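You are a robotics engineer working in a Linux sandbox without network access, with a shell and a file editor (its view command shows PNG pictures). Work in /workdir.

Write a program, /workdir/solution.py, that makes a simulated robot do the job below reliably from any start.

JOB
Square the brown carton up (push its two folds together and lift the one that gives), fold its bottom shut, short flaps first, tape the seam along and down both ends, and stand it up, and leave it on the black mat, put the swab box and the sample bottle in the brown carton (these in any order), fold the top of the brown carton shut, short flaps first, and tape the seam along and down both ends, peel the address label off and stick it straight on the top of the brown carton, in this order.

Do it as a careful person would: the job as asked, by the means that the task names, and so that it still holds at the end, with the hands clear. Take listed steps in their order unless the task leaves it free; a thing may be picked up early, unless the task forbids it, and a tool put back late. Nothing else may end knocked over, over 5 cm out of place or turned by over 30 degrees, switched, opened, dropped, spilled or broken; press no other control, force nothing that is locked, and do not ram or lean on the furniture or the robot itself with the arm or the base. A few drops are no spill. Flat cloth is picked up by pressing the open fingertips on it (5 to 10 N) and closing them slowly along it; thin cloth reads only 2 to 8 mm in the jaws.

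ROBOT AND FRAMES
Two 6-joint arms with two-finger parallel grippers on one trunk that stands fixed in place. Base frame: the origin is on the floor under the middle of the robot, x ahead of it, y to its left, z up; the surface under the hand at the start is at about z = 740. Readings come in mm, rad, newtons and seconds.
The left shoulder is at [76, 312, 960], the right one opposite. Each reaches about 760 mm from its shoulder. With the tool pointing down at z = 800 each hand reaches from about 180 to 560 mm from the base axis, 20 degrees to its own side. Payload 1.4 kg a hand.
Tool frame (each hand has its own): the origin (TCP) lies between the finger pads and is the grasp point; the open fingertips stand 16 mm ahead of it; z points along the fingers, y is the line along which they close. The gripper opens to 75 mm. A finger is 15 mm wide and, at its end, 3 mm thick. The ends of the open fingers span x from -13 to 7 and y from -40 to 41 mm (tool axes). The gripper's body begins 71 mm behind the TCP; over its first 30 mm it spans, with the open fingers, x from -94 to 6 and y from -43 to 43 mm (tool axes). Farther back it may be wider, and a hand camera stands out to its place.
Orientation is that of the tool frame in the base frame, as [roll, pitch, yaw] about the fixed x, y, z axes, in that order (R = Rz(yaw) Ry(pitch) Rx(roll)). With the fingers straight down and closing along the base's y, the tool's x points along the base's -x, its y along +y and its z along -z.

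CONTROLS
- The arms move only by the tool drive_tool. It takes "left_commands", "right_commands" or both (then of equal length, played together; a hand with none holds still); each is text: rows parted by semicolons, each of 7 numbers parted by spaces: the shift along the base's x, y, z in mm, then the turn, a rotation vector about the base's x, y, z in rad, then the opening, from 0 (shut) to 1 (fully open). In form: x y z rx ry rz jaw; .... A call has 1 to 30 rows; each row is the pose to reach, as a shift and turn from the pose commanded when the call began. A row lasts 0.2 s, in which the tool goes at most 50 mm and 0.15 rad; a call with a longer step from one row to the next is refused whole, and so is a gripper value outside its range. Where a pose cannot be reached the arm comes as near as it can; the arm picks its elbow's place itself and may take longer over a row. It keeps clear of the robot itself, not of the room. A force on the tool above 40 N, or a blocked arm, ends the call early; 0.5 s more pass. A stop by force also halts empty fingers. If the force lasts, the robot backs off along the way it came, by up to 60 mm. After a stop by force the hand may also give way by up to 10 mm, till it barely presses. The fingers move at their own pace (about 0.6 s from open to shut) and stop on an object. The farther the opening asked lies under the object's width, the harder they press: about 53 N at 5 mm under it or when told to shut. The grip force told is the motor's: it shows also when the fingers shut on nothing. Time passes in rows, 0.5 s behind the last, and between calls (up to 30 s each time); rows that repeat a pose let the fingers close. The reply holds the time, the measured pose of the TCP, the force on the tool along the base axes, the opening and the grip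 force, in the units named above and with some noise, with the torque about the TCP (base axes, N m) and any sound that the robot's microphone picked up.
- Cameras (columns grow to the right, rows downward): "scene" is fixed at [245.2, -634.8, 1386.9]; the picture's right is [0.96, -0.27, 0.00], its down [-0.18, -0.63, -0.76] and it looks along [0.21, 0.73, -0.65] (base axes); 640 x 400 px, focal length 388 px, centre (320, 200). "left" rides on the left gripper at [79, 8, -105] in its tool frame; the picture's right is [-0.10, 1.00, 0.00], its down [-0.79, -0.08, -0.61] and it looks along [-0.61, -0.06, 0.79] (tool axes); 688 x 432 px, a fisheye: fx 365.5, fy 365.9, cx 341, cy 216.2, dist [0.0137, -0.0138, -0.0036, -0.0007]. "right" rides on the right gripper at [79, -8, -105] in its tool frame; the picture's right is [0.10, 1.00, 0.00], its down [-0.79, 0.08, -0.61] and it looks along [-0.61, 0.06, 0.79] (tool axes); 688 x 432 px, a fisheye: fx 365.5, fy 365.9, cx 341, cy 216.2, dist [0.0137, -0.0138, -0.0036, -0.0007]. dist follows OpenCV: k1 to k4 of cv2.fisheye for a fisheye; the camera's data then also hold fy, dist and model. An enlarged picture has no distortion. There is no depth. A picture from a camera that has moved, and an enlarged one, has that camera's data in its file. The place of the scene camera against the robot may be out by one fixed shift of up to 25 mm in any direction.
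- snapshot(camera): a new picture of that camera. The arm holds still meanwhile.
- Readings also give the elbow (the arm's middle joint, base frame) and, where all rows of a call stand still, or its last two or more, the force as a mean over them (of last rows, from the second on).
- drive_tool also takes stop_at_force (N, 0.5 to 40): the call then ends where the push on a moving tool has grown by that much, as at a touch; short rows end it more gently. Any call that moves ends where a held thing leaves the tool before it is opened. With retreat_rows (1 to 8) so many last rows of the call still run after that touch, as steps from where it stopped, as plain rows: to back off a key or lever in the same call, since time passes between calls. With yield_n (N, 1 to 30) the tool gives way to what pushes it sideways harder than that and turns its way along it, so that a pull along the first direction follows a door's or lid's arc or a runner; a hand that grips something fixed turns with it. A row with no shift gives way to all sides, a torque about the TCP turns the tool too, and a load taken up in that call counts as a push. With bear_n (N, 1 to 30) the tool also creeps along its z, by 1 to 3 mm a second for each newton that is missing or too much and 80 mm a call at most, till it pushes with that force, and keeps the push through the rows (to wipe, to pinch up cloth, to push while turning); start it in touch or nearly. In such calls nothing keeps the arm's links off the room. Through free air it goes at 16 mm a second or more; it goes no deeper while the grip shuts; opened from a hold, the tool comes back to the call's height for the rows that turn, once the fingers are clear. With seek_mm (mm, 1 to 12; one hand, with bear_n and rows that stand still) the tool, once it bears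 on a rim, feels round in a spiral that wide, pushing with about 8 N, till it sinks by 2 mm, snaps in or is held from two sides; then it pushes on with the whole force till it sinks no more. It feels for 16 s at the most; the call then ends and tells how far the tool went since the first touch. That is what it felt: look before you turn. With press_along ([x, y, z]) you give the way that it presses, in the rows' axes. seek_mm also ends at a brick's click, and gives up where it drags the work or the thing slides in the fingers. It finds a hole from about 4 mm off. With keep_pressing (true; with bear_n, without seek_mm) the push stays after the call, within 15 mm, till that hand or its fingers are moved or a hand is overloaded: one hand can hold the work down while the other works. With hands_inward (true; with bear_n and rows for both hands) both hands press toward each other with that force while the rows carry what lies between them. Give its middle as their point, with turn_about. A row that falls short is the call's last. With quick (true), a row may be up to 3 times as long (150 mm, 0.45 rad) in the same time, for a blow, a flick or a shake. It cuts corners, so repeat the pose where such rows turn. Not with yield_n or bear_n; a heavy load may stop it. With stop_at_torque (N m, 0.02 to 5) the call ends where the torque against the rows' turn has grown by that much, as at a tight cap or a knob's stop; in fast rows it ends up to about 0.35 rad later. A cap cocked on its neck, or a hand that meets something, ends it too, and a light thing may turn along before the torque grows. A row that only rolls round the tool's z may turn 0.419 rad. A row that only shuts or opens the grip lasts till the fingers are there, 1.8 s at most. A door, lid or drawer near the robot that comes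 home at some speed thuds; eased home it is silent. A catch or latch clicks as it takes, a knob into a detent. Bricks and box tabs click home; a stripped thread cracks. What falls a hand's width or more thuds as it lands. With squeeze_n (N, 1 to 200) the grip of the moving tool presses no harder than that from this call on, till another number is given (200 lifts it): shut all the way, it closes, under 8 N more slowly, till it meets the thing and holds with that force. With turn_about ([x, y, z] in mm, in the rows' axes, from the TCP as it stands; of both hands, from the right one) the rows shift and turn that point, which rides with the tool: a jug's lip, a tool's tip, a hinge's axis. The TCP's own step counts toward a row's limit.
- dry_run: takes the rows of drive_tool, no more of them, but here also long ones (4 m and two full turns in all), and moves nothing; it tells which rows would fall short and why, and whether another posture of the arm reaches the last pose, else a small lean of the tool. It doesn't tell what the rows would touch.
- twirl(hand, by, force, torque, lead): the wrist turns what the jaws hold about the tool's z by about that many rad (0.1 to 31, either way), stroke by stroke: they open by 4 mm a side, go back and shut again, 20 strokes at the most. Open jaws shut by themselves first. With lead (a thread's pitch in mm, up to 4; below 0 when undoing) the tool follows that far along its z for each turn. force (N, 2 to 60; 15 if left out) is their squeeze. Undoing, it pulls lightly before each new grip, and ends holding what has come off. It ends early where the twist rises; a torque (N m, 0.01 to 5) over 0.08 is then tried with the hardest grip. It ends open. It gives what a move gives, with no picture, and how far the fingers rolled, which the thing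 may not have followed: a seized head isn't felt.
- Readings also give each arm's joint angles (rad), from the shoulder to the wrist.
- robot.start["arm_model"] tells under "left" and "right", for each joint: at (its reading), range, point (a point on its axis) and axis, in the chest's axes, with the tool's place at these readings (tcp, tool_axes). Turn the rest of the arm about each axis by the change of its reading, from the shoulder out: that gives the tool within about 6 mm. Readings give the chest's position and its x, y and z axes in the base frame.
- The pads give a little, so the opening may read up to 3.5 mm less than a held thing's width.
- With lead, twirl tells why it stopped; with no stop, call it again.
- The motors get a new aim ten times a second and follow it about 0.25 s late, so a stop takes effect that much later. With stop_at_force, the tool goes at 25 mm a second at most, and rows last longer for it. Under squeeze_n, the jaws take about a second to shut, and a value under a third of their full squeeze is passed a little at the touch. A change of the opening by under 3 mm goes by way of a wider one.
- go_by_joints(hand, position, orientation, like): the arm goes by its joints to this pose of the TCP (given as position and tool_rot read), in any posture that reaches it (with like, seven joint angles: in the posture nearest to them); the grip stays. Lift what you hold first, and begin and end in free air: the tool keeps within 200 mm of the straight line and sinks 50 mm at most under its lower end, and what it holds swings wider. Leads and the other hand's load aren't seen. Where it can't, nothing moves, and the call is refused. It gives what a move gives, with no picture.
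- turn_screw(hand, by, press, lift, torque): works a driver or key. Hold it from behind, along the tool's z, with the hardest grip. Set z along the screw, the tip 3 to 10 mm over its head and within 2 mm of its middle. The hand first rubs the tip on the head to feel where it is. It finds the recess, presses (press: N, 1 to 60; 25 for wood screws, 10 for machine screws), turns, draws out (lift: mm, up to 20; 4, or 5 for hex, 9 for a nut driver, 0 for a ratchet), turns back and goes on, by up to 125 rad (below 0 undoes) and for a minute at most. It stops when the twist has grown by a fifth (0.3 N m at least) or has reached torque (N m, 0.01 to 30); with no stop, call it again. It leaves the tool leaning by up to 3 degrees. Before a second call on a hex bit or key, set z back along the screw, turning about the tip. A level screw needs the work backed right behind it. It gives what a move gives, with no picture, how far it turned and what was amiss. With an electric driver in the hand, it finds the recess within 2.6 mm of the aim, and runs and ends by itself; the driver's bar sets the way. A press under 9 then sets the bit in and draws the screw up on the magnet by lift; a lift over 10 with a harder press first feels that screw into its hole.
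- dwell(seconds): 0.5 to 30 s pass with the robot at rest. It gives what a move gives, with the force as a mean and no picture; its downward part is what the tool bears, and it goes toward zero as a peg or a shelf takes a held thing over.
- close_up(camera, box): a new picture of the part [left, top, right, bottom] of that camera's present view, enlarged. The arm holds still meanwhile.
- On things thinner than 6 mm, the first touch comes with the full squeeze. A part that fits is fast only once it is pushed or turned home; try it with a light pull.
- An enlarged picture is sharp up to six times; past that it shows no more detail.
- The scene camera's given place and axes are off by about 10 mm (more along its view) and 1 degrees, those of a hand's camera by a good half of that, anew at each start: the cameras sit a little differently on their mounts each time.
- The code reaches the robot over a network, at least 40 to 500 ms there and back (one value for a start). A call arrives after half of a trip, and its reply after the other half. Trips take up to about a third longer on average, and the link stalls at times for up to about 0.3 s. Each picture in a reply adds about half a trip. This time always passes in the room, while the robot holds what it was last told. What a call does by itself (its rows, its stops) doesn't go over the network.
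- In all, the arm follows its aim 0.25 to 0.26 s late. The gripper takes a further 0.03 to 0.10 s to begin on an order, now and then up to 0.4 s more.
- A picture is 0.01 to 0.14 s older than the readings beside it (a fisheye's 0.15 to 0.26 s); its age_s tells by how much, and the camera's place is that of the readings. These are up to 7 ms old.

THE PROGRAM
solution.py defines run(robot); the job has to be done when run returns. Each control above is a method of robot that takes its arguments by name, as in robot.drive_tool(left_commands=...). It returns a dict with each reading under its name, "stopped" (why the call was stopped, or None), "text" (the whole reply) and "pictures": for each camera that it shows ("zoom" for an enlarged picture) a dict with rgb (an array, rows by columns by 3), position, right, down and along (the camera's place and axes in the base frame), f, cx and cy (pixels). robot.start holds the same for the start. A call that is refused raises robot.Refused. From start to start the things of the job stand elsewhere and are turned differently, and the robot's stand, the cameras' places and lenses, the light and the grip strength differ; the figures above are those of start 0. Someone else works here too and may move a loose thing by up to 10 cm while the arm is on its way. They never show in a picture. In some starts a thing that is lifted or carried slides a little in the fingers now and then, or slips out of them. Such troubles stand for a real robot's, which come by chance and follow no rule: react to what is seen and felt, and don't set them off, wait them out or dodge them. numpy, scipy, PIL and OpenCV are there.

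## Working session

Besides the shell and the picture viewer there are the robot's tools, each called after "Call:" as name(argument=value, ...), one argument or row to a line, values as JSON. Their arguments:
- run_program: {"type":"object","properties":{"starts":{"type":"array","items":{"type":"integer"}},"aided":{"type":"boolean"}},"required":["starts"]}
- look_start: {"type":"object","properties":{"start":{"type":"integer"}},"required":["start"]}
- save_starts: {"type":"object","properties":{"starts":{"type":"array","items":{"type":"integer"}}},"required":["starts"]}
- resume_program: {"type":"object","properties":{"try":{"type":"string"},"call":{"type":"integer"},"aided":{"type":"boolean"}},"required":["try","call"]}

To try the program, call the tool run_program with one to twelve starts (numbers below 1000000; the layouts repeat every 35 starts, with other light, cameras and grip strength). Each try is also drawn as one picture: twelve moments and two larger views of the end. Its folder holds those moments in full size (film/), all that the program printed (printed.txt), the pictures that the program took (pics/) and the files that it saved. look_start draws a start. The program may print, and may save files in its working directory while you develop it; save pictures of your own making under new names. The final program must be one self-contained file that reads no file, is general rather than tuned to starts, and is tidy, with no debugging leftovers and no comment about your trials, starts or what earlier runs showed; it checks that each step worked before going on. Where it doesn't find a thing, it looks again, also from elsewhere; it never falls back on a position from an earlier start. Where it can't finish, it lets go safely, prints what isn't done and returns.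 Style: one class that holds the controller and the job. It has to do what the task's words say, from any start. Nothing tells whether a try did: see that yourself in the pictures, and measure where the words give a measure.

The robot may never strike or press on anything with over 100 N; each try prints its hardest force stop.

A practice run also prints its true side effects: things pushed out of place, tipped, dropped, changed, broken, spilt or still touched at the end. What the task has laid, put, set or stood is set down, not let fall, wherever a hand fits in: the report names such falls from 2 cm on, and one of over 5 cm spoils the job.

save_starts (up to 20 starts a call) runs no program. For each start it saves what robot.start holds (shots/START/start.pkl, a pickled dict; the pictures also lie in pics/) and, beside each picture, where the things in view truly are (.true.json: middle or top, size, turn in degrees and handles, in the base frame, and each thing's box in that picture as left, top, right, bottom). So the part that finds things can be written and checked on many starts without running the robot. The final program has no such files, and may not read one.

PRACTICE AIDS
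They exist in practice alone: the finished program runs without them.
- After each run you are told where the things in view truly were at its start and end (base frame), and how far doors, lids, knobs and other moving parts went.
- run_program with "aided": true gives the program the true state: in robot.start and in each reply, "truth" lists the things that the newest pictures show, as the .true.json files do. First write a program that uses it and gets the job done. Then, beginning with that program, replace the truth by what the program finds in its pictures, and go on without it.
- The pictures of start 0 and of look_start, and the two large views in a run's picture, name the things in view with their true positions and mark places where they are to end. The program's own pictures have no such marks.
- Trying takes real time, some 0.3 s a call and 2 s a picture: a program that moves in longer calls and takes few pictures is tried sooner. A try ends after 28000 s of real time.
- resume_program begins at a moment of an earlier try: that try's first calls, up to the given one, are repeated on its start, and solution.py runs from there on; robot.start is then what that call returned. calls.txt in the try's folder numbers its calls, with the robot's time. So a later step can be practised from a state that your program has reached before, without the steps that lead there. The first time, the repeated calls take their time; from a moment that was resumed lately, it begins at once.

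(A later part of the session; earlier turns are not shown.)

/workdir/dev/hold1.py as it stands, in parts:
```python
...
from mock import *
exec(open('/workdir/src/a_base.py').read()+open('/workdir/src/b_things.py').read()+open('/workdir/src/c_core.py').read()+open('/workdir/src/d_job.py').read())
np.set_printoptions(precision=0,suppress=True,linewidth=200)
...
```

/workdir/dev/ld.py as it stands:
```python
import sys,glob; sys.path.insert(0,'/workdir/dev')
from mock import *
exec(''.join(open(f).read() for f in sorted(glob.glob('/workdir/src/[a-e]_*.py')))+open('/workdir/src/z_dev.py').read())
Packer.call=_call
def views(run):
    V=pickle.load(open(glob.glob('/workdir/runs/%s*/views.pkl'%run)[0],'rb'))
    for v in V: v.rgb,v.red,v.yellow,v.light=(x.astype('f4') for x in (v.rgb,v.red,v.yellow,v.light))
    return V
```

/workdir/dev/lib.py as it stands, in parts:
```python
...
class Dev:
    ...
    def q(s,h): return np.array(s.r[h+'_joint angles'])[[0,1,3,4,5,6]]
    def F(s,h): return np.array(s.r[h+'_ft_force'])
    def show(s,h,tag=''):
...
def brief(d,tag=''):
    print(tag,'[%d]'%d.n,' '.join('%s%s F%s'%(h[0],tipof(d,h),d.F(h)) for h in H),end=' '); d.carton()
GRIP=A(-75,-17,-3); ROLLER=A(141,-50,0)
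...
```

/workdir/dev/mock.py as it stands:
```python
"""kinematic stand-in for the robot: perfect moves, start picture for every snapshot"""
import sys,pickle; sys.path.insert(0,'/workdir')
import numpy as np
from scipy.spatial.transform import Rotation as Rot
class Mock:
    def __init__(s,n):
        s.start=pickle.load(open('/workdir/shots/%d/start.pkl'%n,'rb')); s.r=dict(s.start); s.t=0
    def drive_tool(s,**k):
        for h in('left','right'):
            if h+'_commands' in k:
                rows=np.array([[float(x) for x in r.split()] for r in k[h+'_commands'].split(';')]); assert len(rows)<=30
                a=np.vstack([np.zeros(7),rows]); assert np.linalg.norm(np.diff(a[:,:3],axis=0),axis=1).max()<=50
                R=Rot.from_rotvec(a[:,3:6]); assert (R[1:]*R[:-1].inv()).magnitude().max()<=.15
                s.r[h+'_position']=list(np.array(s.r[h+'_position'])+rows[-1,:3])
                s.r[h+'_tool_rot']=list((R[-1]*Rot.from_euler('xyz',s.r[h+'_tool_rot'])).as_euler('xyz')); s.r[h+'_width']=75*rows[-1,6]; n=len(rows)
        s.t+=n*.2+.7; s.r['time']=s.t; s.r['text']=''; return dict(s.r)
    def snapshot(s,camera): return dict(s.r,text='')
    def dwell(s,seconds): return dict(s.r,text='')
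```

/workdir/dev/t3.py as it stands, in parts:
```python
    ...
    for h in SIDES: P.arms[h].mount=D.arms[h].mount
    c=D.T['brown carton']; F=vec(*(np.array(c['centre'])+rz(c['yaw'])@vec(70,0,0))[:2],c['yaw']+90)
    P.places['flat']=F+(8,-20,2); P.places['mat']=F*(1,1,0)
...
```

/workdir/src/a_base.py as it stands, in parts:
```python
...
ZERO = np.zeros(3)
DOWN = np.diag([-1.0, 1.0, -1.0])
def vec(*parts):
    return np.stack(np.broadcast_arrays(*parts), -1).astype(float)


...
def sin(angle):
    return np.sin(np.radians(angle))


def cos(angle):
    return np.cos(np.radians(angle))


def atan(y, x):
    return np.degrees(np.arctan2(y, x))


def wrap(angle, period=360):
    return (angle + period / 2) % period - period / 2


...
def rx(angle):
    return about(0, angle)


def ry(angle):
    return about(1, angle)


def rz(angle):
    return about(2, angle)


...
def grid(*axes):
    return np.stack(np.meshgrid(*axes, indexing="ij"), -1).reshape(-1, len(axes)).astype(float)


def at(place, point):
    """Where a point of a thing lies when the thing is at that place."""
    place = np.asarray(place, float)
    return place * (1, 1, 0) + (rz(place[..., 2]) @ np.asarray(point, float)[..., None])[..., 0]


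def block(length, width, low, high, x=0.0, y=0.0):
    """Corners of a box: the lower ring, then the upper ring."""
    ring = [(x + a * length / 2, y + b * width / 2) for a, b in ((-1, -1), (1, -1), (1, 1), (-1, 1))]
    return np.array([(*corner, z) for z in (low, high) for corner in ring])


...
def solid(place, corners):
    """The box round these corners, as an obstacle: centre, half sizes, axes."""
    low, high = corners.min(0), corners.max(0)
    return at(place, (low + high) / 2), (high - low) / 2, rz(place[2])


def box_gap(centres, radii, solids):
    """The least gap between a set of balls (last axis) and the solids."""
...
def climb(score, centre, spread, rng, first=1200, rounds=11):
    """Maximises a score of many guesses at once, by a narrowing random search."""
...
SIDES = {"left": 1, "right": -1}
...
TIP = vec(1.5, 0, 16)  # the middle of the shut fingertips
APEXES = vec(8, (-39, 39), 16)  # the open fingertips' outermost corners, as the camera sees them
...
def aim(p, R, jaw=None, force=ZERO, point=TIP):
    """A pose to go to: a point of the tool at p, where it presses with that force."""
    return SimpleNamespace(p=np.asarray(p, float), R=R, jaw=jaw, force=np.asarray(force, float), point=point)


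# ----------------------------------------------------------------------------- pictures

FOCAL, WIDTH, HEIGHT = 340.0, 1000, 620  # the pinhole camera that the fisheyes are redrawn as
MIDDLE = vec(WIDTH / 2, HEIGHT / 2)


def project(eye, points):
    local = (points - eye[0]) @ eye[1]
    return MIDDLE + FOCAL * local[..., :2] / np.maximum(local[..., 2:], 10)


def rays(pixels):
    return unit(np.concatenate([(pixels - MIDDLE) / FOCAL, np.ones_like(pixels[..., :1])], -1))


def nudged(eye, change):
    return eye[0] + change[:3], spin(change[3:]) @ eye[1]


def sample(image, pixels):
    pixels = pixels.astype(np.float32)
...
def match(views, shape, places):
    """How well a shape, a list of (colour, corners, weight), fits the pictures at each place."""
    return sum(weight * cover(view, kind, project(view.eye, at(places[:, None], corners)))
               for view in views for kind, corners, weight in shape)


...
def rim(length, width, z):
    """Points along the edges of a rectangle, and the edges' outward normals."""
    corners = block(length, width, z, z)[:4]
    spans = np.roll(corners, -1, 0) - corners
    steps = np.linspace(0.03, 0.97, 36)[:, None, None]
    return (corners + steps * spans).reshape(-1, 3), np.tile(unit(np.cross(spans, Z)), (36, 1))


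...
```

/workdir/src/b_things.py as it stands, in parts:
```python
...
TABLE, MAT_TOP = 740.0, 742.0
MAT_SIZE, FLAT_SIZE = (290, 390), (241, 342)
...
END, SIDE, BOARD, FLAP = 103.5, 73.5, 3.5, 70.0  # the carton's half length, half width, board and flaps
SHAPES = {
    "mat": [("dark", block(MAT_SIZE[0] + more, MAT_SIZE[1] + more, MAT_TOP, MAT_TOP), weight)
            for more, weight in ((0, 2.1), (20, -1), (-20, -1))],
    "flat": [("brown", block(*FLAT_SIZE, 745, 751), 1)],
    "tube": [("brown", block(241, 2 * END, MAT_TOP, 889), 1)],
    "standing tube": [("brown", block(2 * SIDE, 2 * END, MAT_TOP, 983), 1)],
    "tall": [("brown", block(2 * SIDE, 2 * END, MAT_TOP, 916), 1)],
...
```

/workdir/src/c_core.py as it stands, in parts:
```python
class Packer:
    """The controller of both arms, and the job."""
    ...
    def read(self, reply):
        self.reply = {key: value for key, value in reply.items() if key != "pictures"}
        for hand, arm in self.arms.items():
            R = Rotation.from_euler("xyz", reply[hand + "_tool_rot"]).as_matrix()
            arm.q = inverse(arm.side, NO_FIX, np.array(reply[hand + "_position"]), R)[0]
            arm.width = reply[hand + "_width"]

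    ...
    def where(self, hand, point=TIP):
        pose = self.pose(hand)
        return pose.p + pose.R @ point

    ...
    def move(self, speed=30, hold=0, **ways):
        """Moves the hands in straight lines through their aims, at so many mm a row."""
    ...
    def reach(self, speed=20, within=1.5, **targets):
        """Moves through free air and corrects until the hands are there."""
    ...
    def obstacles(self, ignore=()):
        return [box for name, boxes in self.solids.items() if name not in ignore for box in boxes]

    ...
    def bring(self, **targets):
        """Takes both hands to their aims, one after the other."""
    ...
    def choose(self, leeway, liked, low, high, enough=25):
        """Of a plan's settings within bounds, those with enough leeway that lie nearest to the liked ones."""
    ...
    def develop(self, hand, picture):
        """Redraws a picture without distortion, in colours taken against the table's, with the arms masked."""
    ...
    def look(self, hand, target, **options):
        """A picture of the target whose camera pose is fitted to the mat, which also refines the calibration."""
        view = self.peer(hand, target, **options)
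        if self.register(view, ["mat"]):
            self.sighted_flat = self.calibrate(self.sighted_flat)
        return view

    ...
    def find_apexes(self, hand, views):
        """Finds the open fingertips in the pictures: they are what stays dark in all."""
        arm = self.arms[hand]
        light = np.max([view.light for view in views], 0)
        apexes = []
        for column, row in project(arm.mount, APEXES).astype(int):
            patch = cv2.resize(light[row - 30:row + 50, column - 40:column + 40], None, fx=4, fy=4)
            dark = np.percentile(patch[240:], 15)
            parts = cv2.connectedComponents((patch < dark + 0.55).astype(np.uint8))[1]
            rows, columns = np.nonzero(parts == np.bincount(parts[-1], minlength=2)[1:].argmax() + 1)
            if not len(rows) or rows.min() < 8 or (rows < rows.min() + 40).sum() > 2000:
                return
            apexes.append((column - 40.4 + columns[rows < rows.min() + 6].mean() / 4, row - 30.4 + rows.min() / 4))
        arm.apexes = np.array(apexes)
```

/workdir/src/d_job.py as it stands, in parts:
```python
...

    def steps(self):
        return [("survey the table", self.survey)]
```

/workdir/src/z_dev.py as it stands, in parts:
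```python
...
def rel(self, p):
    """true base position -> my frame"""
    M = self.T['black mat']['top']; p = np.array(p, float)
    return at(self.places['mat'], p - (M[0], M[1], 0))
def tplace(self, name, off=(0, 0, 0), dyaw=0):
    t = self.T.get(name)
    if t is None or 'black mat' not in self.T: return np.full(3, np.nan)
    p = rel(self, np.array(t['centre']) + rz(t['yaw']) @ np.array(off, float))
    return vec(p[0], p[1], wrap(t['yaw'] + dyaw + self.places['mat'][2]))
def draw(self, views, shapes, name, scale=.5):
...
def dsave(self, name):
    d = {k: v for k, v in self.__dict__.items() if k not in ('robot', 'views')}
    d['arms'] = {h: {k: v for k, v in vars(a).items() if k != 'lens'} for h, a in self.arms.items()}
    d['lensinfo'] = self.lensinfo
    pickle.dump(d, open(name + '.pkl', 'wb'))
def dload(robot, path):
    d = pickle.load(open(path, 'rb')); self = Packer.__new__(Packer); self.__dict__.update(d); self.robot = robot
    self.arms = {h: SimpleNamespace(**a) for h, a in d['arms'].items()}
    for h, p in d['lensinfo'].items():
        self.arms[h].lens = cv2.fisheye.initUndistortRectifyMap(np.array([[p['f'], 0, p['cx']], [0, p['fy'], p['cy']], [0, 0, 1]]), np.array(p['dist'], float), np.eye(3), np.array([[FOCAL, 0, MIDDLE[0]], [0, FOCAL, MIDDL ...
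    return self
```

View /workdir/view/a.png

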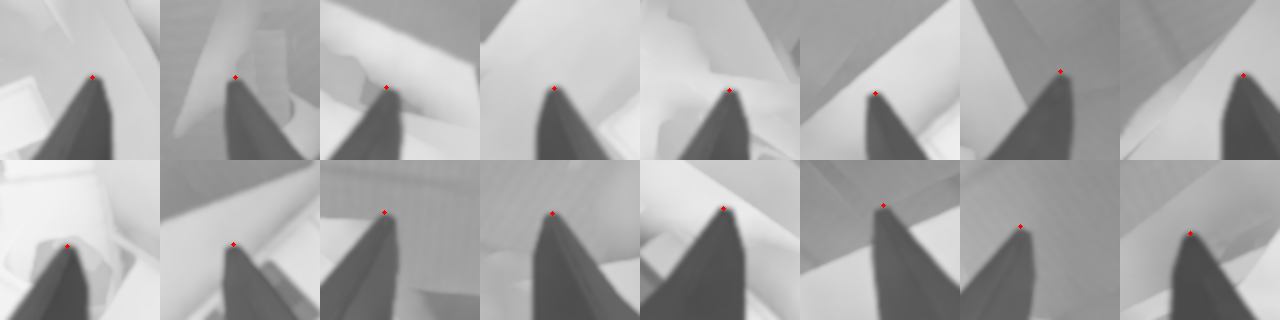

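```bash
cd /workdir && cut -c1-230 runs/013_start3/log.txt | sed 's/ BBF.*BW/ BW/; s/FBF.*LW/LW/; s/RBF.*//' | head -18; cut -c1-230 runs/014_start3/log.txt | sed 's/ BBF.*BW/ BW/; s/FBF.*LW/LW/; s/RBF.*//' | head -18
```

```text
4 [3] l[379.5 170.5 746.7] F[ 0.4  3.4 -1. ] r[ 380.6 -167.5  747.5] F[-1.5 -3.3  1.4]  carton ([379.0, 72.0, 744.0], -90.0, 0, '') BW=178 LW=2 
12 [4] l[379.1 169.2 748.1] F[ 0.9 10.1 -0.1] r[ 380.3 -165.3  747.3] F[ 0.2 -9.3 -0.2]  carton ([379.0, 72.0, 744.0], -90.0, 0, '') BW=178 LW=2 
12 [5] l[378.4 167.6 766.6] F[ 0.8  9.1 -1.2] r[ 380.4 -166.7  746.8] F[  0.3 -10.3  -1.2]  carton ([379.0, 71.0, 757.0], -90.0, 4, '') BW=178 LW=2 
20 [6] l[376.8 165.3 769.2] F[ 1.5 15.9  1.1] r[ 379.7 -166.   746.8] F[  2.1 -14.8  -1.5]  carton ([378.0, 70.0, 758.0], -89.0, 4, '') BW=178 LW=2 
28 [7] l[376.  162.8 771.2] F[ 1.  23.1  1.2] r[ 380.9 -164.   747.3] F[  1.6 -22.9  -1.5]  carton ([378.0, 69.0, 755.0], -89.0, 7, '') BW=172 LW=7 
28 [8] l[376.5 158.8 794.9] F[-0.1 25.2  3.6] r[ 380.6 -163.8  746.9] F[ -0.7 -23.9  -0.9]  carton ([378.0, 68.0, 767.0], -89.0, 14, '') BW=165 LW=14 
10 [9] l[377.2 160.2 800.5] F[ 1.2  8.  -0.7] r[ 379.3 -168.9  746.2] F[ 1.1 -7.8 -1.5]  carton ([377.0, 66.0, 771.0], -90.0, 15, '') BW=163 LW=16 
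 [10] l[379.5 166.9 780.9] F[-1.   6.4  1.2] r[ 381.  -168.   768.6] F[-0.1 -6.6 -2.1]  carton ([381.0, 69.0, 766.0], -90.0, 7, '') BW=166 LW=13 
 [11] l[380.2 166.3 746.7] F[0.  6.9 1.1] r[ 381.7 -166.   792.9] F[ 2.3 -6.2 -1. ]  carton ([381.0, 68.0, 750.0], -90.0, 3, '') BW=167 LW=13 
30 [12] l[379.6 168.6 745.6] F[1.  4.3 1.7] r[ 380.2 -163.3  805.4] F[ 0.3 -4.7 -0.4]  carton ([380.0, 69.0, 754.0], -90.0, 6, '') BW=168 LW=11 
40 [13] l[379.4 170.1 745.2] F[1.9 5.4 0.5] r[ 377.7 -157.8  823. ] F[-0.5 -7.5 -0.3]  carton ([379.0, 71.0, 759.0], -90.0, 9, '') BW=168 LW=11 
50 [14] l[378.7 173.5 744.5] F[-1.2  6.6  4.4] r[ 375.4 -147.8  837.4] F[-0.5 -8.9  1.5]  carton ([378.0, 75.0, 759.0], -91.0, 9, '') BW=162 LW=17 
60 [15] l[378.9 173.4 744.1] F[-0.9  4.8  0.7] r[ 379.7 -115.7  854.3] F[-0.9 -7.4  2.3]  carton ([380.0, 73.0, 744.0], -90.0, 0, '') BW=129 LW=50 
70 [16] l[379.1 173.9 743.7] F[-1.1  5.4  0.7] r[379.  -96.2 867. ] F[-0.8 -8.2  8.9]  carton ([380.0, 73.0, 744.0], -90.0, 0, '') BW=119 LW=60 
80 [17] l[379.3 174.3 743.5] F[-1.5  4.7 -0.2] r[378.6 -71.1 877.4] F[ 2.3 -7.7 16. ]  carton ([380.0, 73.0, 744.0], -90.0, 0, '') BW=108 LW=71 
90 [18] l[379.2 174.6 743.3] F[-1.8  6.8  1.1] r[378.8 -35.1 884.4] F[-1.9 -5.4 17.1]  carton ([380.0, 73.0, 744.0], -90.0, 0, '') BW=92 LW=87 
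SAVED sq90 call 19
80 [20] l[379.5 175.1 743.3] F[-1.7  2.2  2.6] r[378.5 -67.3 878.7] F[-0.1 -5.7 17.1]  carton ([380.0, 73.0, 744.0], -90.0, 0, '') BW=106 LW=74 
 [21] l[379.8 301.  926.3] F[-1.8  0.3 -1.5] r[379.3 -23.1 884.4] F[ 0.6 -2.  13. ]  carton ([380.0, 72.0, 744.0], -90.0, 0, '') BW=86 LW=93 
95 [22] l[380.  300.9 926.3] F[ 1.3  0.2 -0.5] r[379.6 -14.7 885.4] F[-1.1 -2.1  6.2]  carton ([380.0, 72.0, 744.0], -90.0, 0, '') BW=83 LW=96 
105 [23] l[380.1 300.9 926.4] F[ 1.1 -0.2 -0.6] r[379.9  11.4 880.7] F[-1.8 -1.3  5.7]  carton ([380.0, 72.0, 744.0], -90.0, 0, '') BW=72 LW=107 
115 [24] l[380.1 300.9 926.5] F[-0.4 -0.2 -0.7] r[380.1  35.6 871.4] F[-1.6 -1.8  3.1]  carton ([380.0, 72.0, 744.0], -90.0, 0, '') BW=61 LW=118 
125 [25] l[380.1 300.9 926.5] F[-0.1 -0.9 -0.7] r[380.4  55.5 858.6] F[-2.1 -2.8  1.9]  carton ([380.0, 72.0, 744.0], -90.0, 0, '') BW=51 LW=128 
135 [26] l[380.2 300.9 926.6] F[-0.4 -0.5 -1. ] r[379.3  65.6 847.5] F[-1.5 -6.3 11.6]  carton ([380.0, 69.0, 744.0], -90.0, 0, '') BW=45 LW=135 
SAVED over call 27
125 [28] l[380.2 300.9 926.6] F[-0.3  0.4 -0.2] r[380.7  54.8 858. ] F[3.  0.8 1. ]  carton ([380.0, 69.0, 744.0], -90.0, 0, '') BW=49 LW=130 
115 [29] l[380.2 301.  926.7] F[ 0.1 -0.7 -1.2] r[381.6  34.1 870.9] F[1.6 2.2 0.9]  carton ([380.0, 69.0, 744.0], -90.0, 0, '') BW=60 LW=120 
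105 [30] l[380.2 301.  926.7] F[ 0.6 -0.5 -0.3] r[381.4  12.8 879.6] F[1.3 2.5 1.5]  carton ([380.0, 69.0, 744.0], -90.0, 0, '') BW=69 LW=110 
95 [31] l[380.3 301.  926.7] F[ 0.1 -0.8  0.8] r[381.4  -9.8 884.8] F[2.  2.2 3.5]  carton ([380.0, 69.0, 744.0], -90.0, 0, '') BW=78 LW=101 
 [32] l[380.3 301.  926.8] F[-0.6 -0.8 -0.9] r[381.3 -20.8 886.7] F[0.8 1.4 1. ]  carton ([380.0, 69.0, 744.0], -90.0, 0, '') BW=83 LW=96 
 [33] l[380.3 301.  926.8] F[ 0.3 -0.8  0. ] r[380.8 -33.1 889.6] F[2.1 1.6 0.5]  carton ([380.0, 69.0, 744.0], -90.0, 0, '') BW=89 LW=90 
 [34] l[380.3 301.  926.8] F[ 0.9 -1.  -0.3] r[381.8 -53.9 895.5] F[2.1 1.7 0.3]  carton ([380.0, 69.0, 744.0], -90.0, 0, '') BW=94 LW=85 
 [35] l[380.3 301.  926.8] F[ 0.9 -0.5 -0.5] r[383.1 -94.2 908. ] F[2.2 0.2 0.4]  carton ([380.0, 69.0, 744.0], -90.0, 0, '') BW=94 LW=85 
 [36] l[380.3 301.1 927.1] F[-0.2 -0.4  0. ] r[383.  -94.3 908.1] F[ 1.7  1.1 -0.2]  carton ([380.0, 69.0, 744.0], -90.0, 0, '') BW=94 LW=85 
 [37] l[380.2 301.3 927.2] F[ 0.6 -0.1 -0.6] r[382.9 -94.4 908.4] F[0.6 0.1 0.8]  carton ([380.0, 69.0, 744.0], -90.0, 0, '') BW=94 LW=85 
SAVED held call 38
```

```bash
cd /workdir && python3 - <<'EOF'
s=open('src/a_base.py').read()
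s=s.replace('''point=point)


# ----------------------------------------------------------------------------- pictures''','''point=point)


def on(place, p, R, jaw=None, force=ZERO, point=TIP):
    """An aim given in the frame of a thing at that place."""
    return aim(at(place, p), rz(place[..., 2]) @ R, jaw, at(place * Z, force), point)


def shifted(target, by, jaw=None):
    return aim(target.p + by, target.R, target.jaw if jaw is None else jaw, ZERO, target.point)


def both(way):
    """The aims of both hands, from a function of the side."""
    return {hand: way(side) for hand, side in SIDES.items()}


def leaning(side, pitch, lean):
    """Fingers down, the hand pitched toward the robot and leaning to its own side."""
    return ry(-pitch) @ rx(-side * lean) @ DOWN


# ----------------------------------------------------------------------------- pictures''')
open('src/a_base.py','w').write(s)
s=open('src/b_things.py').read()
s=s.replace('''    "tube": [("brown", block(241, 2 * END, MAT_TOP, 889), 1)],
''','')
s+='''

def tube(angle):
    """Corners of the carton opened by that angle, about the middle of the long wall that it lies on."""
    lean, rise = 140 * cos(angle), 140 * sin(angle) + 2 * BOARD
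    ring = ((-END, 0 * rise), (END, 0 * rise), (END - lean, rise), (-END - lean, rise))
    return np.stack([vec(x, y, MAT_TOP + z) for x in (-120.5, 120.5) for y, z in ring], -2)


'''
open('src/b_things.py','w').write(s)
s=open('src/d_job.py').read()
s=s[:s.index('    def steps(self):')]
open('src/d_job.py','w').write(s)
EOF
git init -q 2>/dev/null; mv src/d_job.py src/d0_survey.py; sed -i 's/\[a-e\]_\*/[a-e]*_*/g' build dev/ld.py
cat > src/d1_square.py <<'EOF'
    # ------------------------------------------------------------------------- squaring

    def clear_of_things(self, place, points, ignore=()):
        """The gap between points of the carton at these places and the other things."""
        return box_gap(at(place[..., None, :], points), 0, self.obstacles(("carton", *ignore)))

    def views_of(self, place, height):
        """A picture of the carton from each hand."""
        return [self.look(hand, at(place, height * Z), distance=(300, 400), steep=(30, 65)) for hand in SIDES]

    def see_tube(self, near):
        """Finds the lying carton; gives the place of its lowest wall and the angle by which it is open."""
        views = self.views_of(near, 790)
        found = climb(lambda x: match(views, [("brown", tube(x[:, 3].clip(0, 135)), 1)], x[:, :3]),
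                      np.r_[near, 50], (90, 90, 30, 55), self.rng, 3000, 13)[0]
        place, angle = found[:3], found[3].clip(0, 135)
        self.places["carton"], self.solids["carton"] = place, [solid(place, tube(angle))]
        self.trace("tube", views, [("brown", tube(angle), 1)], place, angle)
        return place, angle

    def squaring_leeway(self, x, y, yaw, along, pitch):
        place = vec(x, y, yaw)

        def tip(side, y, z, lean):
            return on(place, vec(along, y, z), leaning(side, pitch, lean), 0)

        ways = {"left": [tip(1, END + 18, 745, 35)], "right": [tip(-1, -258, 745, 18), tip(-1, 0, 845, 8)]}
        for hand, side in SIDES.items():
            ways[hand].append(pinch(place, side, vec(-35, 0, 815.5), 30, 20))
        walls = np.vstack([grid(np.linspace(-120, 120, 7), [END + up], [MAT_TOP + up]) for up in (0, 25, 50, 75, 100)])
        on_table = x - (self.places["mat"][0] - 95)
        return np.minimum(self.leeway(ways, ["carton"]), np.minimum(self.clear_of_things(place, walls), on_table + 25))

    def align_flat(self, place):
        """Drags the flat carton until it can be opened where it lies; gives its place and the hands' settings."""
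        mat = self.places["mat"]
        for _ in range(8):
            site, best = self.choose(self.squaring_leeway, (*place[:2], 0, 0, 5),
                                     (mat[0] - 70, mat[1] - 60, -18, -30, 0), (mat[0] + 90, mat[1] + 170, 18, 30, 35))
            settings, leeway = self.choose(lambda along, pitch: self.squaring_leeway(*(place + 0 * along[:, None]).T,
                                                                                     along, pitch),
                                           (0, 5), (-30, 0), (30, 35))
            self.trace("site", site, best, place, settings, leeway)
            if abs(place[2]) < 20 and leeway > min(10, best - 4):
                return place, settings
            place = self.see_tube(self.drag(place, site[:3]))[0]
        raise RuntimeError("the flat carton does not come to a place where it can be opened")

    def drag(self, place, site):
        """Slides the flat carton toward a site under both hands' fingertips; gives where it should then be."""
        start, site = (at(spot, (0, -70, 0)) + spot * Z for spot in (place, site))
        outline = np.vstack([rim(*FLAT_SIZE, 748)[0][::5], SHAPES["flat"][0][1][:4]])
        tight = max(0, 15 - self.clear_of_things(start, outline))

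        def tips(side, goal, pitch, lean, share, z=753, force=0):
            line = (start + share * (goal - start)) * (1, 1, 0) + (share - 0.5) * (goal - start) * Z
            return aim(at(line, (0, 90 * side, z)), leaning(side, pitch, lean), 0, -force * Z)

        def leeway(x, y, yaw, pitch, lean):
            goal = vec(x, y, yaw)
            ways = both(lambda side: [tips(side, goal, pitch, lean, share) for share in (0, 1)])
            gaps = [self.clear_of_things(start + share * (goal - start), outline) + tight * (1 - share)
                    for share in (0.25, 0.5, 0.75, 1)]
            return np.minimum(self.leeway(ways, ["carton"]), np.min(gaps, 0))

        low, high = start - (120, 120, 45), start + (120, 120, 45)
        *goal, pitch, lean = self.choose(leeway, (*site.clip(low, high), 10, 12), (*low, 5, 10), (*high, 45, 45), 12)[0]
        goal = np.array(goal)
        self.trace("drag", start, goal, pitch, lean)
        self.bring(**both(lambda side: tips(side, goal, pitch, lean, 0, 790)))
        self.move(10, 1, **both(lambda side: [tips(side, goal, pitch, lean, 0, force=force) for force in (0, 5)]))
        self.move(10, 2, **both(lambda side: [tips(side, goal, pitch, lean, share, force=5)
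                                              for share in (0.25, 0.5, 0.75, 1, 1.1)]))
        self.move(15, **both(lambda side: tips(side, goal, pitch, lean, 1.1, 790)))
        return at(goal, (0, 70, 0)) + goal * Z

    def square(self):
        """Opens the flat carton and bends its walls past square, so that they spring back to square."""
        place, angle = self.see_tube(at(self.places["flat"], (0, 70, 0)) + self.places["flat"] * Z)
        for _ in range(4):
            settings = 0, 10
            if angle < 25:
                place, settings = self.align_flat(place)
            self.open_tube(place, angle, *settings)
            place, angle = self.see_tube(place)
            if angle > 76:
                self.angle = angle
                return
        raise RuntimeError("the carton does not stay open")

    def open_tube(self, place, angle, along, pitch):
        """Pushes the two folds together, lifts the one that gives, then swings the other up and over."""
        def tip(side, y, z, lean, push=0, down=0):
            return on(place, vec(along, y, z), leaning(side, pitch, lean), 0, vec(0, -side * push, -down))

        def fold(angle, push, down=0, off=0):
            y, z = -END - 140 * cos(angle) - off, 745 + 140 * sin(angle) - min(6, angle / 8)
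            return tip(-1, y, z, max(8, 18 - angle / 9), push, down)

        def stop(push, lean=25, rise=0, off=0, down=2):
            return tip(1, END + off - rise ** 2 / 400, 744.5 + rise, lean, push, down)

        angle = angle if angle > 12 else 0
        left, right = stop(0, 35, off=15, down=0), fold(angle, 0, off=12)
        self.bring(left=shifted(left, 50 * Z), right=shifted(right, 40 * Z))
        self.reach(left=shifted(left, 12 * Z), right=shifted(right, 12 * Z))
        self.move(8, 1, left=[stop(0, 35, off=15), stop(4, 35)], right=[fold(angle, 0, 2, 12), fold(angle, 4, 2)])
        self.trace("touch")
        if angle == 0:
            for push, rise in ((12, 0), (14, 20), (26, 20), (27, 40), (16, 50)):
                self.move(8, 1, left=stop(push, 35, rise, down=-push * rise / 340), right=fold(0, push, 2))
                self.trace("lift", push, rise)
            self.move(8, 1, left=[stop(15, 30, 25, down=0), stop(15)], right=[fold(10, 15), fold(20, 15)])
            self.trace("rock")
        for step in range(max(30, int(angle) // 10 * 10 + 10), 100, 10):
            push = np.interp(step, (30, 60, 70), (15, 8, 5))
            self.move(8, 1, left=stop(push), right=fold(step, push, np.interp(step, (60, 90), (0, 5))))
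            self.trace("arc", step)
        corner = (self.where("right") - at(place, ZERO)) @ rz(place[2])
        hinge = (self.where("left") - at(place, ZERO)) @ rz(place[2]) - (0, 2 * END, 0)
        angle = atan(140, hinge[1] - corner[1])

        def over(step, down):
            y, z = corner[1:] + 140 * vec(cos(angle) - cos(step), sin(step) - sin(angle))
            return tip(-1, y, z, 8, 2, down)

        self.move(15, left=[stop(0, off=3), stop(0, 25, 40, 30, 0), stop(0, 35, 170, 200, 0)], right=over(95, 7))
        self.trace("alone", angle)
        self.move(8, 6, right=[over(step, 7) for step in (105, 115, 125, 136)])
        self.trace("over")
        self.move(8, right=[over(step, 3) for step in (125, 115, 105, 95)] + [shifted(over(88, 0), 4 * Z),
                                                                             shifted(over(75, 0), 40 * Z)])

EOF
cat >> src/b_things.py <<'EOF'
def pinch(place, side, point, pitch, off=0, force=0):
    """A shut hand on an end wall of the carton; the carton can pivot between two such."""
    return on(place, point + side * (END + off) * Y, leaning(side, pitch, 38), 0, -side * force * Y)


EOF
cat > src/d9_work.py <<'EOF'
    def steps(self):
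        return [("survey the table", self.survey), ("square the carton up", self.square)]
EOF
cat >> src/z_dev.py <<'EOF'
def cstate(self):
    o = []
    for n, t in sorted(self.T.items()):
        if n.startswith('brown carton ') and 'now' in t and n.split()[2] + n.split()[3] != 'rightwall' and n.split()[2] + n.split()[3] != 'backwall' and (abs(t['now']) > 2.5):
            o.append(''.join(x[0] for x in n.split()[2:4]).upper() + ('=' if t.get('n') == self.n else '~') + '%d' % t['now'])
    t = self.T.get('brown carton')
    return ('C%s%s y%d t%d ' % ('=' if t.get('n') == self.n else '~', rel(self, t['centre']).round().astype(int), t['yaw'], t['tilt']) if t else '') + ' '.join(o)
def fmt(x):
    if isinstance(x, (np.ndarray, list, tuple)): return '(' + ' '.join(fmt(y) for y in x) + ')'
    return '%.0f' % x if isinstance(x, (float, np.floating)) and abs(x) > 3 else '%.1f' % x if isinstance(x, (float, np.floating)) else str(x)
def trace(self, tag, *a):
    if a and isinstance(a[0], list) and isinstance(a[0][0], SimpleNamespace):
        self.sheet = getattr(self, 'sheet', 0) + 1
        draw(self, a[0], [(a[1], a[2]), ('mat', self.places['mat'])], 'v%02d_%s' % (self.sheet, tag.replace(' ', '_'))); a = a[2:]
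        print(self.n, tag, *map(fmt, a), cstate(self) if 'black mat' in self.T else ''); return
    if tag in ('site', 'drag', 'plan'): print(self.n, tag, *map(fmt, a)); return
    print(self.n, tag, *map(fmt, a), *('%s%s F%s' % (h[0], fmt(self.where(h)), fmt(np.round(self.reply[h + '_ft_force']).astype(int))) for h in SIDES), cstate(self) if 'black mat' in self.T else '')
Packer.trace = trace
EOF
cat > src/hook.py <<'EOF'
RESUME, FIRST, LAST = None, 0, 99
def run(robot):
    sys.stdout = open('log.txt', 'w', buffering=1); t0 = time.process_time()
    if RESUME: self = dload(robot, RESUME)
    else:
        self = Packer(robot); self.n = 0; self.T = {t['name']: t for t in robot.start.get('truth') or []}
        self.lensinfo = {h: {k: v for k, v in robot.start['pictures'][h].items() if k != 'rgb'} for h in SIDES}
    try:
        for k, (name, step) in enumerate(self.steps()):
            if FIRST <= k <= LAST:
                step(); dsave(self, 'step%d' % k); print('DONE', k, name, 'call', self.n, 'time', self.reply['time'])
                if k == 0: surveyed(self)
    except Exception: print(*traceback.format_exc().splitlines()[-9:], sep='\n')
    print('calls', self.n, 'cpu %.0f' % (time.process_time() - t0), 'time', self.reply['time'])
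def surveyed(self):
    V = self.views
    S = [(n, self.places[n]) for n in ('mat', 'flat', 'gun', 'box', 'bottle', 'label')]; draw(self, V, S, 'survey')
    if 'black mat' not in self.T: return
    o = ['mat' + fmt(self.places['mat'] - vec(*self.T['black mat']['top'][:2], 0)), 'flat' + fmt(self.places['flat'] - tplace(self, 'brown carton', (70, 0, 0), 90)), 'apex', *[fmt((a.apexes - project(a.mount, APEXES)).ravel()) if a.apexes is not None else None for a in self.arms.values()]]
    for n, tn, dy in (('gun', 'red tape gun', 0), ('box', 'swab box', 0), ('bottle', 'sample bottle', 0), ('label', 'address label', 90)):
        p = self.places[n]; e = p - tplace(self, tn, dyaw=dy); e[2] = wrap(e[2], 180 if n == 'box' else 360) * (n != 'bottle'); o.append(n + fmt(e))
    print(*o)
EOF
cat > res <<'EOF'
#!/bin/bash
# res RUN FIRST [LAST]: dev build that resumes from the checkpoint before step FIRST of that run ("-" = from the start)
cd /workdir
if [ "$1" = - ]; then P=None; F=0; else D=$(ls -d runs/$1* | head -1); P="'/workdir/$D/step$(($2-1)).pkl'"; F=$2; python3 -c "
import pickle; print('${D##*/}','call',pickle.load(open($P,'rb'))['n'])"; fi
sed "1s|.*|RESUME, FIRST, LAST = $P, $F, ${3:-99}|" src/hook.py > /tmp/hook.py; ./build /tmp/hook.py
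EOF
chmod +x res; ./res -
```

```text
1166 solution.py
```

Call:
run_program(
  starts=[0,26],
  aided=true,
)

```text
start 0: the program ran to its end; ended at 116 s after 65 calls; force stops 0; side effects: none; picture: runs/056_start0/film.png
truly, at the start (base frame, mm): brown carton middle [382.0, -87.0, 744.0], turned -94.0 degrees; black mat top [435.0, -50.0, 742.0], turned -90.0 degrees; swab box middle [465.0, 234.0, 760.0], turned 28.0 degrees; brown carton inside top [338.0, -84.0, 815.0], turned -94.0 degrees; sample bottle middle [322.0, 204.0, 777.0], turned -44.0 degrees; address label middle [591.0, 230.0, 815.0], turned -86.0 degrees; brown carton left bottom flap middle [302.0, -51.0, 750.0], turned to 0.0 degrees (shut 90.0, open 0.0); brown carton front bottom flap middle [296.0, -81.0, 744.0], turned to 0.0 degrees (shut 90.0, open 0.0); brown carton left wall middle [384.0, -57.0, 750.0], turned to 2.0 degrees (shut 90.0, open 0.0); brown carton back bottom flap middle [287.0, -221.0, 753.0], turned to 0.0 degrees (shut 90.0, open 0.0); brown carton back wall middle [373.0, -226.0, 753.0], turned to 178.0 degrees (shut 90.0, open 0.0); brown carton right bottom flap middle [289.0, -251.0, 746.0], turned to -0.0 degrees (shut 90.0, open 0.0); brown carton left top flap middle [467.0, -62.0, 750.0], turned to 0.0 degrees (shut 90.0, open 0.0); brown carton right wall middle [372.0, -257.0, 746.0], turned to 2.0 degrees (shut 90.0, open 0.0); brown carton front top flap middle [469.0, -92.0, 744.0], turned to 0.0 degrees (shut 90.0, open 0.0); brown carton back top flap middle [460.0, -232.0, 753.0], turned to 0.0 degrees (shut 90.0, open 0.0)
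truly, at the end (base frame, mm): brown carton middle [401.0, 118.0, 785.0], turned -91.0 degrees; swab box middle [465.0, 234.0, 760.0], turned 28.0 degrees; brown carton inside top [356.0, 89.0, 850.0], turned -91.0 degrees; sample bottle middle [322.0, 204.0, 777.0], turned -44.0 degrees; address label middle [591.0, 230.0, 815.0], turned -86.0 degrees; brown carton left wall middle [401.0, 140.0, 843.0], turned to 35.2 degrees (shut 90.0, open 0.0); brown carton back wall middle [398.0, -21.0, 814.0], turned to 144.8 degrees (shut 90.0, open 0.0); brown carton left bottom flap middle [319.0, 141.0, 843.0], turned to 0.0 degrees (shut 90.0, open 0.0); brown carton back bottom flap middle [311.0, -19.0, 814.0], turned to 0.0 degrees (shut 90.0, open 0.0); brown carton left top flap middle [484.0, 138.0, 843.0], turned to 0.9 degrees (shut 90.0, open 0.0); brown carton right wall middle [397.0, -43.0, 756.0], turned to 35.2 degrees (shut 90.0, open 0.0); brown carton back top flap middle [484.0, -23.0, 814.0], turned to 0.0 degrees (shut 90.0, open 0.0); brown carton right bottom flap middle [315.0, -41.0, 756.0], turned to 0.2 degrees (shut 90.0, open 0.0); brown carton front bottom flap middle [315.0, 120.0, 786.0], turned to 1.2 degrees (shut 90.0, open 0.0); brown carton right top flap middle [480.0, -45.0, 757.0], turned to 0.9 degrees (shut 90.0, open 0.0); label feeder middle [617.0, 232.0, 777.0], turned -86.0 degrees
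truly, parts that move: brown carton left bottom flap turns from 90 (shut) to 0 (open) degrees: 0 at the start, 0 to 0 on the way, 0 at the end; brown carton front bottom flap turns from 90 (shut) to 0 (open) degrees: 0 at the start, 0 to 1.2 on the way, 1.2 at the end; brown carton left wall turns from 90 (shut) to 0 (open) degrees: 2 at the start, 2 to 91.7 on the way, 35.2 at the end; brown carton back bottom flap turns from 90 (shut) to 0 (open) degrees: 0 at the start, 0 to 0 on the way, 0 at the end; brown carton back wall turns from 90 (shut) to 0 (open) degrees: 178 at the start, 88.3 to 178 on the way, 144.8 at the end; brown carton right bottom flap turns from 90 (shut) to 0 (open) degrees: -0 at the start, -0 to 0.2 on the way, 0.2 at the end; brown carton left top flap turns from 90 (shut) to 0 (open) degrees: 0 at the start, 0 to 0.9 on the way, 0.9 at the end; brown carton right wall turns from 90 (shut) to 0 (open) degrees: 2 at the start, 2 to 91.7 on the way, 35.2 at the end

start 26: the program ran to its end; ended at 129 s after 68 calls; force stops 1, the hardest at 42 N; side effects: lab carton left top is still touched; lab carton back bottom is still touched; picture: runs/056_start26/film.png
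truly, at the start (base frame, mm): brown carton middle [343.0, -55.0, 744.0], turned 26.0 degrees; black mat top [335.0, -50.0, 742.0], turned -90.0 degrees; swab box middle [361.0, 213.0, 760.0], turned 72.0 degrees; brown carton inside top [362.0, -96.0, 815.0], turned 26.0 degrees; sample bottle middle [252.0, 272.0, 777.0], turned -164.0 degrees; address label middle [469.0, 233.0, 815.0], turned -91.0 degrees; brown carton left bottom flap middle [351.0, -143.0, 750.0], turned to 0.0 degrees (shut 90.0, open 0.0); brown carton left wall middle [315.0, -68.0, 750.0], turned to 2.0 degrees (shut 90.0, open 0.0); brown carton front bottom flap middle [380.0, -133.0, 744.0], turned to 0.0 degrees (shut 90.0, open 0.0); brown carton left top flap middle [280.0, 6.0, 750.0], turned to 0.0 degrees (shut 90.0, open 0.0); brown carton front top flap middle [305.0, 22.0, 744.0], turned to 0.0 degrees (shut 90.0, open 0.0); brown carton back top flap middle [431.0, 83.0, 753.0], turned to 0.0 degrees (shut 90.0, open 0.0); brown carton back bottom flap middle [506.0, -73.0, 753.0], turned to 0.0 degrees (shut 90.0, open 0.0); brown carton back wall middle [469.0, 5.0, 753.0], turned to 178.0 degrees (shut 90.0, open 0.0); brown carton right top flap middle [460.0, 93.0, 746.0], turned to -0.0 degrees (shut 90.0, open 0.0); red tape gun middle [362.0, -352.0, 769.0], turned 8.0 degrees
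truly, at the end (base frame, mm): brown carton middle [288.0, -56.0, 744.0], turned -12.0 degrees; black mat top [335.0, -50.0, 742.0], turned -90.0 degrees; swab box middle [361.0, 213.0, 760.0], turned 72.0 degrees; brown carton inside top [278.0, -99.0, 815.0], turned -12.0 degrees; sample bottle middle [252.0, 272.0, 777.0], turned -164.0 degrees; address label middle [469.0, 233.0, 815.0], turned -91.0 degrees; brown carton back bottom flap middle [406.0, -170.0, 752.0], turned to 0.6 degrees (shut 90.0, open 0.0); brown carton front top flap middle [306.0, 29.0, 744.0], turned to 0.0 degrees (shut 90.0, open 0.0); brown carton left top flap middle [276.0, 31.0, 750.0], turned to 0.4 degrees (shut 90.0, open 0.0); brown carton back wall middle [425.0, -85.0, 752.0], turned to 178.0 degrees (shut 90.0, open 0.0); brown carton back top flap middle [443.0, -1.0, 752.0], turned to 0.4 degrees (shut 90.0, open 0.0); brown carton left wall middle [258.0, -49.0, 750.0], turned to 2.0 degrees (shut 90.0, open 0.0); brown carton front bottom flap middle [269.0, -140.0, 744.0], turned to 0.0 degrees (shut 90.0, open 0.0); brown carton left bottom flap middle [241.0, -130.0, 750.0], turned to 0.4 degrees (shut 90.0, open 0.0); brown carton right top flap middle [472.0, -11.0, 746.0], turned to 0.0 degrees (shut 90.0, open 0.0); red tape gun middle [362.0, -352.0, 769.0], turned 8.0 degrees
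truly, parts that move: brown carton left bottom flap turns from 90 (shut) to 0 (open) degrees: 0 at the start, 0 to 0.4 on the way, 0.4 at the end; brown carton left wall turns from 90 (shut) to 0 (open) degrees: 2 at the start, 2 to 2 on the way, 2 at the end; brown carton front bottom flap turns from 90 (shut) to 0 (open) degrees: 0 at the start, 0 to 0 on the way, 0 at the end; brown carton left top flap turns from 90 (shut) to 0 (open) degrees: 0 at the start, 0 to 0.5 on the way, 0.4 at the end; brown carton front top flap turns from 90 (shut) to 0 (open) degrees: 0 at the start, 0 to 0.1 on the way, 0 at the end; brown carton back top flap turns from 90 (shut) to 0 (open) degrees: 0 at the start, 0 to 0.7 on the way, 0.4 at the end; brown carton back bottom flap turns from 90 (shut) to 0 (open) degrees: 0 at the start, 0 to 0.7 on the way, 0.6 at the end; brown carton back wall turns from 90 (shut) to 0 (open) degrees: 178 at the start, 178 to 178 on the way, 178 at the end
```

```bash
cd /workdir && ./logs
```

```text
== 056_start0
DONE 0 survey the table call 24 time 36.5
mat(6 17 1.6) flat(4 -4 0.4) apex (-6 0.5 8 -2.1) (-27 7 -11 11) gun(6 -4 -1.3) box(7 2.1 3) bottle(6 4 0.0) label(8 -1.4 -1.2)
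28 tube (390 -72 -1.6) 2.6 C=[390 -72 744] y-94 t0 
28 site (390 -46 -0.3 -0.0 5) 25 (390 -72 -1.6) (-23 22) 20
33 touch l(367 31 746) F(0 5 2) r(358 -308 744) F(0 -4 0) C=[391 -66 744] y-94 t0 
34 lift 12 0 l(368 28 747) F(0 11 0) r(360 -307 746) F(0 -10 0) C=[392 -68 744] y-93 t0 
35 lift 14 20 l(369 25 767) F(1 11 -2) r(360 -308 744) F(0 -13 -1) C=[393 -69 757] y-93 t3 
36 lift 26 20 l(370 22 772) F(1 23 0) r(363 -305 747) F(0 -24 -3) C=[395 -70 760] y-93 t4 
37 lift 27 40 l(373 13 798) F(-2 27 4) r(362 -308 744) F(-1 -26 -3) C=[397 -75 768] y-94 t14 LW=15
38 lift 16 50 l(375 13 805) F(0 16 0) r(360 -312 744) F(0 -14 -2) C=[397 -77 772] y-95 t16 LW=17
39 rock l(365 27 746) F(-1 16 4) r(365 -299 792) F(0 -14 1) C=[391 -68 744] y-92 t0 LW=21
40 arc 30 l(365 27 746) F(0 16 4) r(367 -289 814) F(-1 -16 4) C=[392 -68 744] y-92 t0 LW=30
41 arc 40 l(365 28 745) F(-5 15 7) r(367 -276 834) F(0 -12 6) C=[392 -68 744] y-92 t0 LW=41
42 arc 50 l(365 29 744) F(-1 10 6) r(368 -262 848) F(-1 -10 7) C=[393 -68 744] y-92 t0 LW=49
43 arc 60 l(367 28 746) F(1 5 0) r(368 -232 862) F(0 -4 2) C=[394 -71 744] y-92 t0 LW=66
44 arc 70 l(368 26 745) F(0 3 0) r(364 -213 869) F(-2 -2 1) C=[392 -75 744] y-93 t0 LW=75
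45 arc 80 l(368 26 745) F(0 2 0) r(362 -189 876) F(-2 -2 0) C=[391 -75 745] y-93 t1 LW=85
46 arc 90 l(368 27 746) F(1 4 1) r(359 -175 874) F(-3 -5 1) C=[390 -75 744] y-94 t0 LW=91
47 alone 92 l(374 159 912) F(0 0 -2) r(357 -170 867) F(0 -1 1) C=[397  10 744] y-96 t0 LW=38
48 over l(374 159 912) F(0 0 -1) r(360 -79 825) F(-2 -2 1) C=[400  22 744] y-97 t0 LW=30
53 tube (402 22 -4) 30 C=[401  22 744] y-97 t0 LW=30
58 touch l(406 124 744) F(0 4 1) r(387 -198 811) F(2 -3 1) C=[401  25 744] y-97 t0 LW=30
59 arc 40 l(406 122 745) F(1 12 0) r(389 -177 836) F(-2 -13 10) C=[401  25 744] y-97 t0 LW=43
60 arc 50 l(406 109 751) F(-1 2 -1) r(395 -142 853) F(1 -2 -1) C=[401   8 749] y-97 t2 LW=71
61 arc 60 l(405 112 749) F(-2 0 -1) r(396 -126 866) F(-4 -3 0) C=[401  11 751] y-96 t1 LW=74
62 arc 70 l(406 118 745) F(-1 1 0) r(395 -115 873) F(-4 -2 0) C=[402  16 752] y-96 t4 LW=74
63 arc 80 l(406 118 745) F(0 2 -1) r(396 -93 877) F(-3 -2 0) C=[402  17 752] y-96 t4 LW=84
64 arc 90 l(406 121 744) F(1 4 -1) r(393 -80 877) F(-2 -5 1) C=[400  18 752] y-97 t3 LW=89
   [65] the left forearm leant on something, up to 32 N
   [65] stopped in row 17 (left hand): the arm was blocked (forearm on something outside); the commanded pose is now the measured one
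  File "solution.py", line 1068, in open_tube
    self.move(15, left=[stop(0, off=3), stop(0, 25, 40, 30, 0), stop(0, 35, 170, 200, 0)], right=over(95, 7))
    ~~~~~~~~~^^^^^^^^^^^^^^^^^^^^^^^^^^^^^^^^^^^^^^^^^^^^^^^^^^^^^^^^^^^^^^^^^^^^^^^^^^^^^^^^^^^^^^^^^^^^^^^^
  File "solution.py", line 537, in move
    return self.drive(orders, {hand: jaw[1:] for hand, jaw in jaws.items()}, hold)
           ~~~~~~~~~~^^^^^^^^^^^^^^^^^^^^^^^^^^^^^^^^^^^^^^^^^^^^^^^^^^^^^^^^^^^^^
  File "solution.py", line 507, in drive
    raise RuntimeError("a move was cut short: %s" % (reply["stopped"] or "out of reach"))
RuntimeError: a move was cut short: stopped in row 17 (left hand): the arm was blocked (forearm on something outside); the commanded pose is now the measured one
calls 65 cpu 9 time 116.4
== 056_start26
DONE 0 survey the table call 25 time 38.9
mat(15 -16 -2.6) flat(5 5 -1.6) apex (-7 13 37 -14) (-8 -4 -4 -4) gun(6 1.5 -0.8) box(7 6 -0.6) bottle(9 10 0.0) label(2.8 6 0.9)
29 tube (362 -74 115) 0.0 C=[359 -71 744] y26 t0 
29 site (408 -77 14 17 15) 7 (362 -74 115) (-22 19) -693
29 drag (425 -45 115) (362 -104 70) 9 12
38 tube (302 -92 85) 1.2 C=[303 -91 744] y-3 t0 
38 site (359 -8 -0.4 -5 16) 1.0 (302 -92 85) (-16 28) -152
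38 drag (372 -98 85) (347 -68 52) 12 14
47 tube (310 -68 81) 0.0 C=[310 -68 744] y-7 t0 
47 site (357 -11 -0.4 -10 11) 1.0 (310 -68 81) (-17 30) -136
47 drag (379 -79 81) (337 -74 48) 7 12
56 tube (307 -67 77) 1.3 C=[304 -66 744] y-11 t0 
56 site (358 -12 -0.5 -7 15) 1.0 (307 -67 77) (-11 22) -124
56 drag (375 -82 77) (343 -84 50) 13 12
65 tube (302 -69 76) 2.5 C=[302 -67 744] y-12 t0 
65 site (356 -6 -0.1 0.8 17) 1.0 (302 -69 76) (-9 17) -121
65 drag (370 -87 76) (348 -69 53) 15 20
   [68] stopped in row 6 (left hand): the force on the tool passed its limit at 42 N (the readings are from after the stop); the commanded pose is now the measured one
  File "solution.py", line 1012, in drag
    self.move(10, 1, **both(lambda side: [tips(side, goal, pitch, lean, 0, force=force) for force in (0, 5)]))
    ~~~~~~~~~^^^^^^^^^^^^^^^^^^^^^^^^^^^^^^^^^^^^^^^^^^^^^^^^^^^^^^^^^^^^^^^^^^^^^^^^^^^^^^^^^^^^^^^^^^^^^^^^^
  File "solution.py", line 537, in move
    return self.drive(orders, {hand: jaw[1:] for hand, jaw in jaws.items()}, hold)
           ~~~~~~~~~~^^^^^^^^^^^^^^^^^^^^^^^^^^^^^^^^^^^^^^^^^^^^^^^^^^^^^^^^^^^^^
  File "solution.py", line 507, in drive
    raise RuntimeError("a move was cut short: %s" % (reply["stopped"] or "out of reach"))
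RuntimeError: a move was cut short: stopped in row 6 (left hand): the force on the tool passed its limit at 42 N (the readings are from after the stop); the commanded pose is now the measured one
calls 68 cpu 17 time 129.1
```

```bash
cd /workdir && cat > dev/t5.py <<'EOF'
exec(open('/workdir/dev/ld.py').read())
ims=[]
for run in sys.argv[1:]:
    D=dload(None,sorted(glob.glob('/workdir/runs/%s/s*.pkl'%run))[0]); row=[]
    for h,a in D.arms.items():
        a.colours=[]; a.width=75
        V=[D.develop(h,{'rgb':cv2.imread(f)[...,::-1]}) for f in sorted(glob.glob('/workdir/runs/%s/pics/*_%s.png'%(run,h)))[1:5]]
        a.apexes=None; D.find_apexes(h,V)
        L=np.max([v.light+2*(v.red+v.yellow) for v in V],0)
        for k,(c,r) in enumerate(project(a.mount,APEXES).astype(int)):
            p=cv2.cvtColor(cv2.resize((np.exp(L[r-30:r+50,c-40:c+40]*.7)*200).clip(0,255).astype('u1'),None,fx=2,fy=2),cv2.COLOR_GRAY2BGR)
            if a.apexes is not None: cv2.circle(p,tuple(((a.apexes[k]-(c-40,r-30))*2).astype(int).tolist()),2,(0,0,255),-1)
            row.append(p)
        print(run,h,None if a.apexes is None else (a.apexes-project(a.mount,APEXES)).ravel())
    ims.append(np.hstack(row))
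while len(ims)%2: ims.append(ims[0]*0)
cv2.imwrite('/workdir/view/a.png',np.vstack([np.hstack(ims[i:i+2]) for i in range(0,len(ims),2)]))
EOF
python3 - <<'EOF'
s=open('/workdir/src/c_core.py').read()
s=s.replace('''        light = np.max([view.light for view in views], 0)''','''        light = np.max([view.light + 2 * (view.red + view.yellow) for view in views], 0)''')
s=s.replace('''        arm.apexes = np.array(apexes)
''','''        if (np.abs(np.diff(apexes - project(arm.mount, APEXES), axis=0)) < (20, 7)).all():
            arm.apexes = np.array(apexes)
''')
open('/workdir/src/c_core.py','w').write(s)
EOF
python3 dev/t5.py 056_start0 056_start26 055_start16 055_start25
```

```text
056_start0 left [-6.3  1.5  8.6 -0.1]
056_start0 right [-27.    9.  -10.5  12.4]
056_start26 left [-7.2 13.6 -3.5 13.1]
056_start26 right [-7.8 -2.2 -4.1 -2.2]
055_start16 left [ 5.5  9.3 -3.1 10.3]
055_start16 right [-6.6 15.  -3.1 13.8]
055_start25 left [ 4.6 15.  -2.8 16.9]
055_start25 right [10.1  8.6 21.5  7.7]
```

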